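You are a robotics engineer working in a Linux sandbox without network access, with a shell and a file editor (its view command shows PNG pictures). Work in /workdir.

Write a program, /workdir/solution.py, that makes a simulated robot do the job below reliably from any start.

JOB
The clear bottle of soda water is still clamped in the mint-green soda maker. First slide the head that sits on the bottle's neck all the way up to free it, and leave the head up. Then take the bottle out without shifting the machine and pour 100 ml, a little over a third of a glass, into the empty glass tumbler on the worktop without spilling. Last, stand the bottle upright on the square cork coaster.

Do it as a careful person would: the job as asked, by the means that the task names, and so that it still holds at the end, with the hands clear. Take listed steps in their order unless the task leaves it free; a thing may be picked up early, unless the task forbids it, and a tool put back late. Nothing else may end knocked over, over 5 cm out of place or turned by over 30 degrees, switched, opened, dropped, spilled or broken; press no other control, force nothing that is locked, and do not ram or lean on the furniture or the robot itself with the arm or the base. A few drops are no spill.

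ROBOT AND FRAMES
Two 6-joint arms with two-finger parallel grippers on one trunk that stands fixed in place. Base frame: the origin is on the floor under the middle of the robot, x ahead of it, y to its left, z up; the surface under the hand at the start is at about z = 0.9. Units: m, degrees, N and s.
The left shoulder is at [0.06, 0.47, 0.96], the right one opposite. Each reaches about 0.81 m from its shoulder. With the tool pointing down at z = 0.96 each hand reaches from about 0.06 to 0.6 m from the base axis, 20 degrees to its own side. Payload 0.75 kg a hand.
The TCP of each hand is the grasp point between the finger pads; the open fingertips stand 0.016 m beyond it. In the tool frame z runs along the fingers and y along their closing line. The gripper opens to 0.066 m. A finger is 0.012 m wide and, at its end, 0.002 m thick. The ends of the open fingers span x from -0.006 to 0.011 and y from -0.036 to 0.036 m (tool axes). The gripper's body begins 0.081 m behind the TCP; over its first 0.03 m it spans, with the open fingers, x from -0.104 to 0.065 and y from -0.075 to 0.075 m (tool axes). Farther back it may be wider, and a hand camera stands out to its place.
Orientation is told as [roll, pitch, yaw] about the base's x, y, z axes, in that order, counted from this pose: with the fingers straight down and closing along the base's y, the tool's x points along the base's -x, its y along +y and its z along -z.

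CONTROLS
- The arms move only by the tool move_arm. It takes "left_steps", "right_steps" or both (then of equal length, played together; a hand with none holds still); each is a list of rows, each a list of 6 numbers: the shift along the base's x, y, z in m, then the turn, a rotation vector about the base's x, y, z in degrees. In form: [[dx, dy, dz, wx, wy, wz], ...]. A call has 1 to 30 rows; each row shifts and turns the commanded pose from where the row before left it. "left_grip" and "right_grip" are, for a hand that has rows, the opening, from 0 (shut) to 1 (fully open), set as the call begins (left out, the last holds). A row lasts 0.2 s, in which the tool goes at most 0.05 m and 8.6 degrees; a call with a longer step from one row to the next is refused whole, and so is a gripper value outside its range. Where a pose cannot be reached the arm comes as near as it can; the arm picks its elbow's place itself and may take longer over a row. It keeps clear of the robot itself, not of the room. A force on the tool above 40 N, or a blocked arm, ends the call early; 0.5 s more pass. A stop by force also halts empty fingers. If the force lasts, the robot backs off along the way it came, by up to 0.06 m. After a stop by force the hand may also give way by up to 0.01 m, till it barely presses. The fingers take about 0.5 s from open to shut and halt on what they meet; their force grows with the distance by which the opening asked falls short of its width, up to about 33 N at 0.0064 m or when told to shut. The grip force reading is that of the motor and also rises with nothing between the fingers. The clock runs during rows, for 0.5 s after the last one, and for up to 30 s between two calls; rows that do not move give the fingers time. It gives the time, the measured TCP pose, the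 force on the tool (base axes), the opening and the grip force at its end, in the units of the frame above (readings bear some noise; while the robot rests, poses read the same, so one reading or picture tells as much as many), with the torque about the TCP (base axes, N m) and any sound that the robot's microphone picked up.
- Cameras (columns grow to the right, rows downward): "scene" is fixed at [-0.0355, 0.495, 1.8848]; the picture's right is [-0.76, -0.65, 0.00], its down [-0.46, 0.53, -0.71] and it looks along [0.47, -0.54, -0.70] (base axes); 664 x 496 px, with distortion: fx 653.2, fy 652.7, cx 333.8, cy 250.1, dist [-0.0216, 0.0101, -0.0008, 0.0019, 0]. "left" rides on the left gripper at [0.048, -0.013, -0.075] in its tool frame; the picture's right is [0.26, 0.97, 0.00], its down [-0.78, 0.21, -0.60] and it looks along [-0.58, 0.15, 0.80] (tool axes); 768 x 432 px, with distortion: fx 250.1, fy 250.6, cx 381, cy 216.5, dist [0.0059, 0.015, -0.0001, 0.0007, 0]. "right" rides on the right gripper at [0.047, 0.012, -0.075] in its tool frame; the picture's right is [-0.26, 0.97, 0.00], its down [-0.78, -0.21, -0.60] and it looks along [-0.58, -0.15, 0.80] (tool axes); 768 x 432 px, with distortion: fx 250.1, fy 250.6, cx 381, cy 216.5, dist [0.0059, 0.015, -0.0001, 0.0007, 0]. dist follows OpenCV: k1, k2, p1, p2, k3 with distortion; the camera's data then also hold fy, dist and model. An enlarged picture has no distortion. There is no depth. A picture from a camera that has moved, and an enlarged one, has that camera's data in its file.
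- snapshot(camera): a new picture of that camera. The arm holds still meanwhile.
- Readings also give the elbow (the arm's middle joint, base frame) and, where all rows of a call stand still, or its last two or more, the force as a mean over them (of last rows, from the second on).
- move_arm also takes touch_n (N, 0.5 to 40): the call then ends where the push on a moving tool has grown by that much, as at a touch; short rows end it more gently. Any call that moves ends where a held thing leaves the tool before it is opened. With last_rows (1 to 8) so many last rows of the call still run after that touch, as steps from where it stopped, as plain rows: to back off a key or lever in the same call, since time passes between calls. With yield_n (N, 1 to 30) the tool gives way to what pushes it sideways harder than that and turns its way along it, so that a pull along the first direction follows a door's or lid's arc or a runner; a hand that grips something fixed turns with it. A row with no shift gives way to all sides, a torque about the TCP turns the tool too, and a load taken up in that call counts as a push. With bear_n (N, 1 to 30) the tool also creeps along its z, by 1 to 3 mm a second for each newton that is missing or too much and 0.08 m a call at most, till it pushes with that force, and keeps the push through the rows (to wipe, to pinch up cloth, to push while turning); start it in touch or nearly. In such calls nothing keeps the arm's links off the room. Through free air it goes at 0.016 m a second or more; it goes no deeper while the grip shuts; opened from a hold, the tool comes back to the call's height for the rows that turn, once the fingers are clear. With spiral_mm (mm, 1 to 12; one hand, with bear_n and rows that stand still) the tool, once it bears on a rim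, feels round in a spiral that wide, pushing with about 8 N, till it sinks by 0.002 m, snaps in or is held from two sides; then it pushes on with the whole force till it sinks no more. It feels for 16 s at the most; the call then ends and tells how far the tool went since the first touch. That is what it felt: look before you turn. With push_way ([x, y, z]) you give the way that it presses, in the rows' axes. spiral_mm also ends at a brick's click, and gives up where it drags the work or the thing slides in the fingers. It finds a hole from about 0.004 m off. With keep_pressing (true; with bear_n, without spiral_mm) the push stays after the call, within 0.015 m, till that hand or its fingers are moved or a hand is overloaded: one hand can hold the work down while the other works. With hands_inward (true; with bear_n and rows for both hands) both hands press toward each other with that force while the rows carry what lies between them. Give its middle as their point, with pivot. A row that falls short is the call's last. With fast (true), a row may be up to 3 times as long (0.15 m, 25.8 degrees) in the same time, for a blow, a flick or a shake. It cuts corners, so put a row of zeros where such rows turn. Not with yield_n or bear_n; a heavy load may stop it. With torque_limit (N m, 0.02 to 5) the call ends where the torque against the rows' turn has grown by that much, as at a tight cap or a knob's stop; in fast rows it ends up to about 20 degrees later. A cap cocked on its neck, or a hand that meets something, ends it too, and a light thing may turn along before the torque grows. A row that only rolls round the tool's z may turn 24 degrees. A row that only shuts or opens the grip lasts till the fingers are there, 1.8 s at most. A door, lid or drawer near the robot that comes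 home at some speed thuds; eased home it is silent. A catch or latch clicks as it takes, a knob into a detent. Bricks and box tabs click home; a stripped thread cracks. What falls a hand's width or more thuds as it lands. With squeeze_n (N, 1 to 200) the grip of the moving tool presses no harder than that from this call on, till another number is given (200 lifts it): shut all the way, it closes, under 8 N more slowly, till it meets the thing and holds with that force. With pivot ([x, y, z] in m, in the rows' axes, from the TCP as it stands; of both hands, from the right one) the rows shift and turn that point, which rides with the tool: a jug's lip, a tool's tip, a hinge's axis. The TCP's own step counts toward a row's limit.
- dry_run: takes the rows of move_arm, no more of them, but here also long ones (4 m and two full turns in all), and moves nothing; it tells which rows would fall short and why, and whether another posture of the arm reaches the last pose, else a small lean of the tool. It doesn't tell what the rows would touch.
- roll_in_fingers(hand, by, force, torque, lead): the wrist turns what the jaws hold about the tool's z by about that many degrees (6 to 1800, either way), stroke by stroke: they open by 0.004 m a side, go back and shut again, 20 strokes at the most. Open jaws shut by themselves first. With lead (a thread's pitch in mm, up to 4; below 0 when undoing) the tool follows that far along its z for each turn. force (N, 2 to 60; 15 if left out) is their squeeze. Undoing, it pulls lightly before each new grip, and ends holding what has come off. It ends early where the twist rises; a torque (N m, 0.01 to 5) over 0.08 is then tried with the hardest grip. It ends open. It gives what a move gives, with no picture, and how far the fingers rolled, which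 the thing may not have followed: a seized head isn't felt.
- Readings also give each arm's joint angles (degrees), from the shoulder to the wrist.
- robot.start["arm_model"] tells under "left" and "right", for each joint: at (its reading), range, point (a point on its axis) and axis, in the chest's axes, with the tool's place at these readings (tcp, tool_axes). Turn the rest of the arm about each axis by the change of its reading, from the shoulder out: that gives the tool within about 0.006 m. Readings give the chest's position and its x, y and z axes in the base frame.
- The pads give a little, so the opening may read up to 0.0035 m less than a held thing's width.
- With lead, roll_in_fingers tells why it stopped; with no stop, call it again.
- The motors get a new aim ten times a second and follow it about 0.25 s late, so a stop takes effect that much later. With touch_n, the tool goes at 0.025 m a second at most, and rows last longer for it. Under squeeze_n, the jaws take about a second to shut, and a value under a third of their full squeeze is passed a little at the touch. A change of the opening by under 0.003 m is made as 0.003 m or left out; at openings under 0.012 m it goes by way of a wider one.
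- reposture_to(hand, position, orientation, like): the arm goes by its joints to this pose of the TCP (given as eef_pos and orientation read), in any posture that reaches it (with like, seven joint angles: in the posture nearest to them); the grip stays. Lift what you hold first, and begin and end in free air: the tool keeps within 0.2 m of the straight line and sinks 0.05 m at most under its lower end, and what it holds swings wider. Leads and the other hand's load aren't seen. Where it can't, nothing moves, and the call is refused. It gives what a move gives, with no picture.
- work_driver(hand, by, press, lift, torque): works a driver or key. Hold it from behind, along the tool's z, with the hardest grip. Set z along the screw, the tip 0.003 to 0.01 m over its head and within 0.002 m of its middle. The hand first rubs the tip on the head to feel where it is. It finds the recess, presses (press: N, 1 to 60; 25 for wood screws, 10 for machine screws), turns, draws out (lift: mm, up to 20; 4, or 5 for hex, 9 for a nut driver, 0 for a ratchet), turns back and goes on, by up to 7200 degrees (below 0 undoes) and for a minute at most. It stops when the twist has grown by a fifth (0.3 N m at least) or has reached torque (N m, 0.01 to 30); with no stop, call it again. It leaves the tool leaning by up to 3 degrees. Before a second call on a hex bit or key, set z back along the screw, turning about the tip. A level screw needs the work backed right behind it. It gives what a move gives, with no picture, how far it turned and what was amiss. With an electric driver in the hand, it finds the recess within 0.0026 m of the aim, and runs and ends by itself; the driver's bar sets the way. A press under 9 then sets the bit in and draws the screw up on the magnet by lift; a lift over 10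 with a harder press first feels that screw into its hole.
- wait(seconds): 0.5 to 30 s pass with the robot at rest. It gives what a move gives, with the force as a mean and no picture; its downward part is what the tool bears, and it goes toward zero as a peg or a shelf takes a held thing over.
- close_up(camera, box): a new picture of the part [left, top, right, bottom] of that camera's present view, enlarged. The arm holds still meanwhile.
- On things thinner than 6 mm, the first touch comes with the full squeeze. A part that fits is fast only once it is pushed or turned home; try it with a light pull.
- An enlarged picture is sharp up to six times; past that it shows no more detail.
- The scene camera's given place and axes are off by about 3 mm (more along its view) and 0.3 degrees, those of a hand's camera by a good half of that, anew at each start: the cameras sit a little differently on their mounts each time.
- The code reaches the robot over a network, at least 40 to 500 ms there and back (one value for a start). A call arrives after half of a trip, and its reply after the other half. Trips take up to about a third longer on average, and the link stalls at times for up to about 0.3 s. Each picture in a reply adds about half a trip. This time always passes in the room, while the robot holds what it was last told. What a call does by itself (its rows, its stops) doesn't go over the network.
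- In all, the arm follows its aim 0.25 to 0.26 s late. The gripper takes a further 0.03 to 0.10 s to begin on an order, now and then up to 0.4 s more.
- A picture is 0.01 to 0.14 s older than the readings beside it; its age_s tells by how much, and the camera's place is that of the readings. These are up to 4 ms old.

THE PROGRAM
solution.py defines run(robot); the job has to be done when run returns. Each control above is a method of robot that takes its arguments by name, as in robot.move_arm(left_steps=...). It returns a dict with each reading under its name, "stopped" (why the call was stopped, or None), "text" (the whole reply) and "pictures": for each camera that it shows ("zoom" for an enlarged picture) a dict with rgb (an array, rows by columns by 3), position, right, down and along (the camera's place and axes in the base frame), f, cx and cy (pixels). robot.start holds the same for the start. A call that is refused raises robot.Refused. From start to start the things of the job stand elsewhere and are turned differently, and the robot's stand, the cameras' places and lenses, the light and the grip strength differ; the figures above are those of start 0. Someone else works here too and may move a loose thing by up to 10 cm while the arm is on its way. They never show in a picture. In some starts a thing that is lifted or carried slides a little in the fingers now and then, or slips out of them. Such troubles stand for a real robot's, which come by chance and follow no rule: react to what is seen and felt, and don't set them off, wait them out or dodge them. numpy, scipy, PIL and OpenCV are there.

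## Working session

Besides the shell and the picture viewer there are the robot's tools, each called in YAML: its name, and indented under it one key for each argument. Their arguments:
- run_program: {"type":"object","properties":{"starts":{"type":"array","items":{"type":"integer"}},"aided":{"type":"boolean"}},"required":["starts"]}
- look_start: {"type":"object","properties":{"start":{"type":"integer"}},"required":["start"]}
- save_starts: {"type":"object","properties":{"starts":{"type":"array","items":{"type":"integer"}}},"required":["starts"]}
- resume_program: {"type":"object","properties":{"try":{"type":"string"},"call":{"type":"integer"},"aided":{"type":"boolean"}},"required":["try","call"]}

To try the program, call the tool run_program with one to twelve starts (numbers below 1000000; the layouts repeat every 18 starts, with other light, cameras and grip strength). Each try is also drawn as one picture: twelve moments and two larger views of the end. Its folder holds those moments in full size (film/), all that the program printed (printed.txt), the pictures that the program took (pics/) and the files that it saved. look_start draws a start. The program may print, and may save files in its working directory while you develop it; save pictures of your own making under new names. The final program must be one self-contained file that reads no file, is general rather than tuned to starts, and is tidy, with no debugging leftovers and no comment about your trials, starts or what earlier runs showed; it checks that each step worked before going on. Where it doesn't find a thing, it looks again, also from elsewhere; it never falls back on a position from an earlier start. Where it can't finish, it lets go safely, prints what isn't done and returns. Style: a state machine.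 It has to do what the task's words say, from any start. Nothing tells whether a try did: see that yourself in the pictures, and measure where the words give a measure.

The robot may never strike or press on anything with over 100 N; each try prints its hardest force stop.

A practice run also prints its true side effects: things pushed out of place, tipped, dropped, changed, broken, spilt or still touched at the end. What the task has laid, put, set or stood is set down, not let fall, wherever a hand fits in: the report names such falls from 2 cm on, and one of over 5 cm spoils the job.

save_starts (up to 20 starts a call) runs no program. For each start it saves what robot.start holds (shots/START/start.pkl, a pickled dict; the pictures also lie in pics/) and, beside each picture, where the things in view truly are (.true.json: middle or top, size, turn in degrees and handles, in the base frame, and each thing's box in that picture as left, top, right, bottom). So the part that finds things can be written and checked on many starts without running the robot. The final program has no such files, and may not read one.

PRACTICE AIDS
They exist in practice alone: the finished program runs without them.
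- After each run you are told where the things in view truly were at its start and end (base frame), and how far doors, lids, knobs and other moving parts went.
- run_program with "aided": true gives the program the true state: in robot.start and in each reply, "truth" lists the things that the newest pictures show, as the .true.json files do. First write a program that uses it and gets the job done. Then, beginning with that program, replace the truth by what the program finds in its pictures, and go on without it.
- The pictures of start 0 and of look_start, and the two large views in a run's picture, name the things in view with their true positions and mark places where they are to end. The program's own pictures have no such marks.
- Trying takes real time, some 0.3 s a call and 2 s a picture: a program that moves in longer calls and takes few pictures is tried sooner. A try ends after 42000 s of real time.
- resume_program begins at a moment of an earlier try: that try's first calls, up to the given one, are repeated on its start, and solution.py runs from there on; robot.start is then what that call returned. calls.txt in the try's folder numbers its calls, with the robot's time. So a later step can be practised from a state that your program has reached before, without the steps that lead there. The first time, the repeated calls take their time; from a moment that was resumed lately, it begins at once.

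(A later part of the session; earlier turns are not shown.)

View /workdir/m.png

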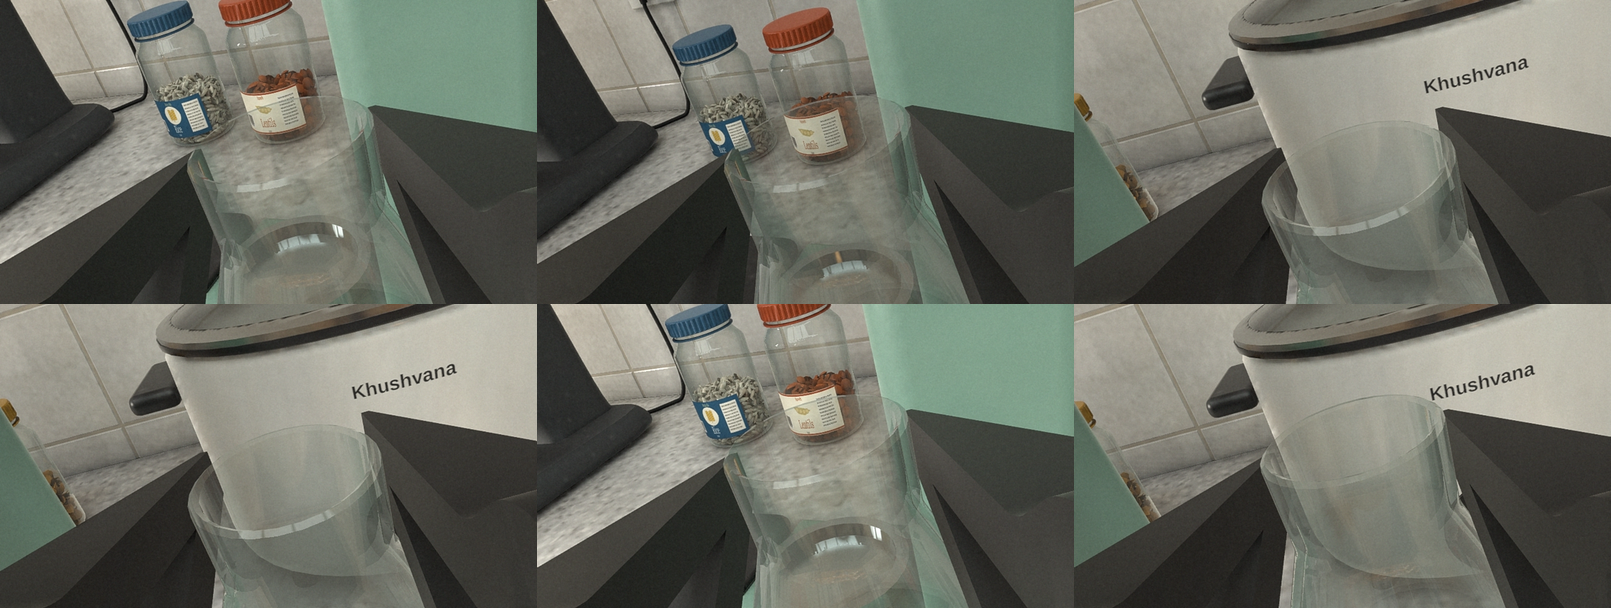

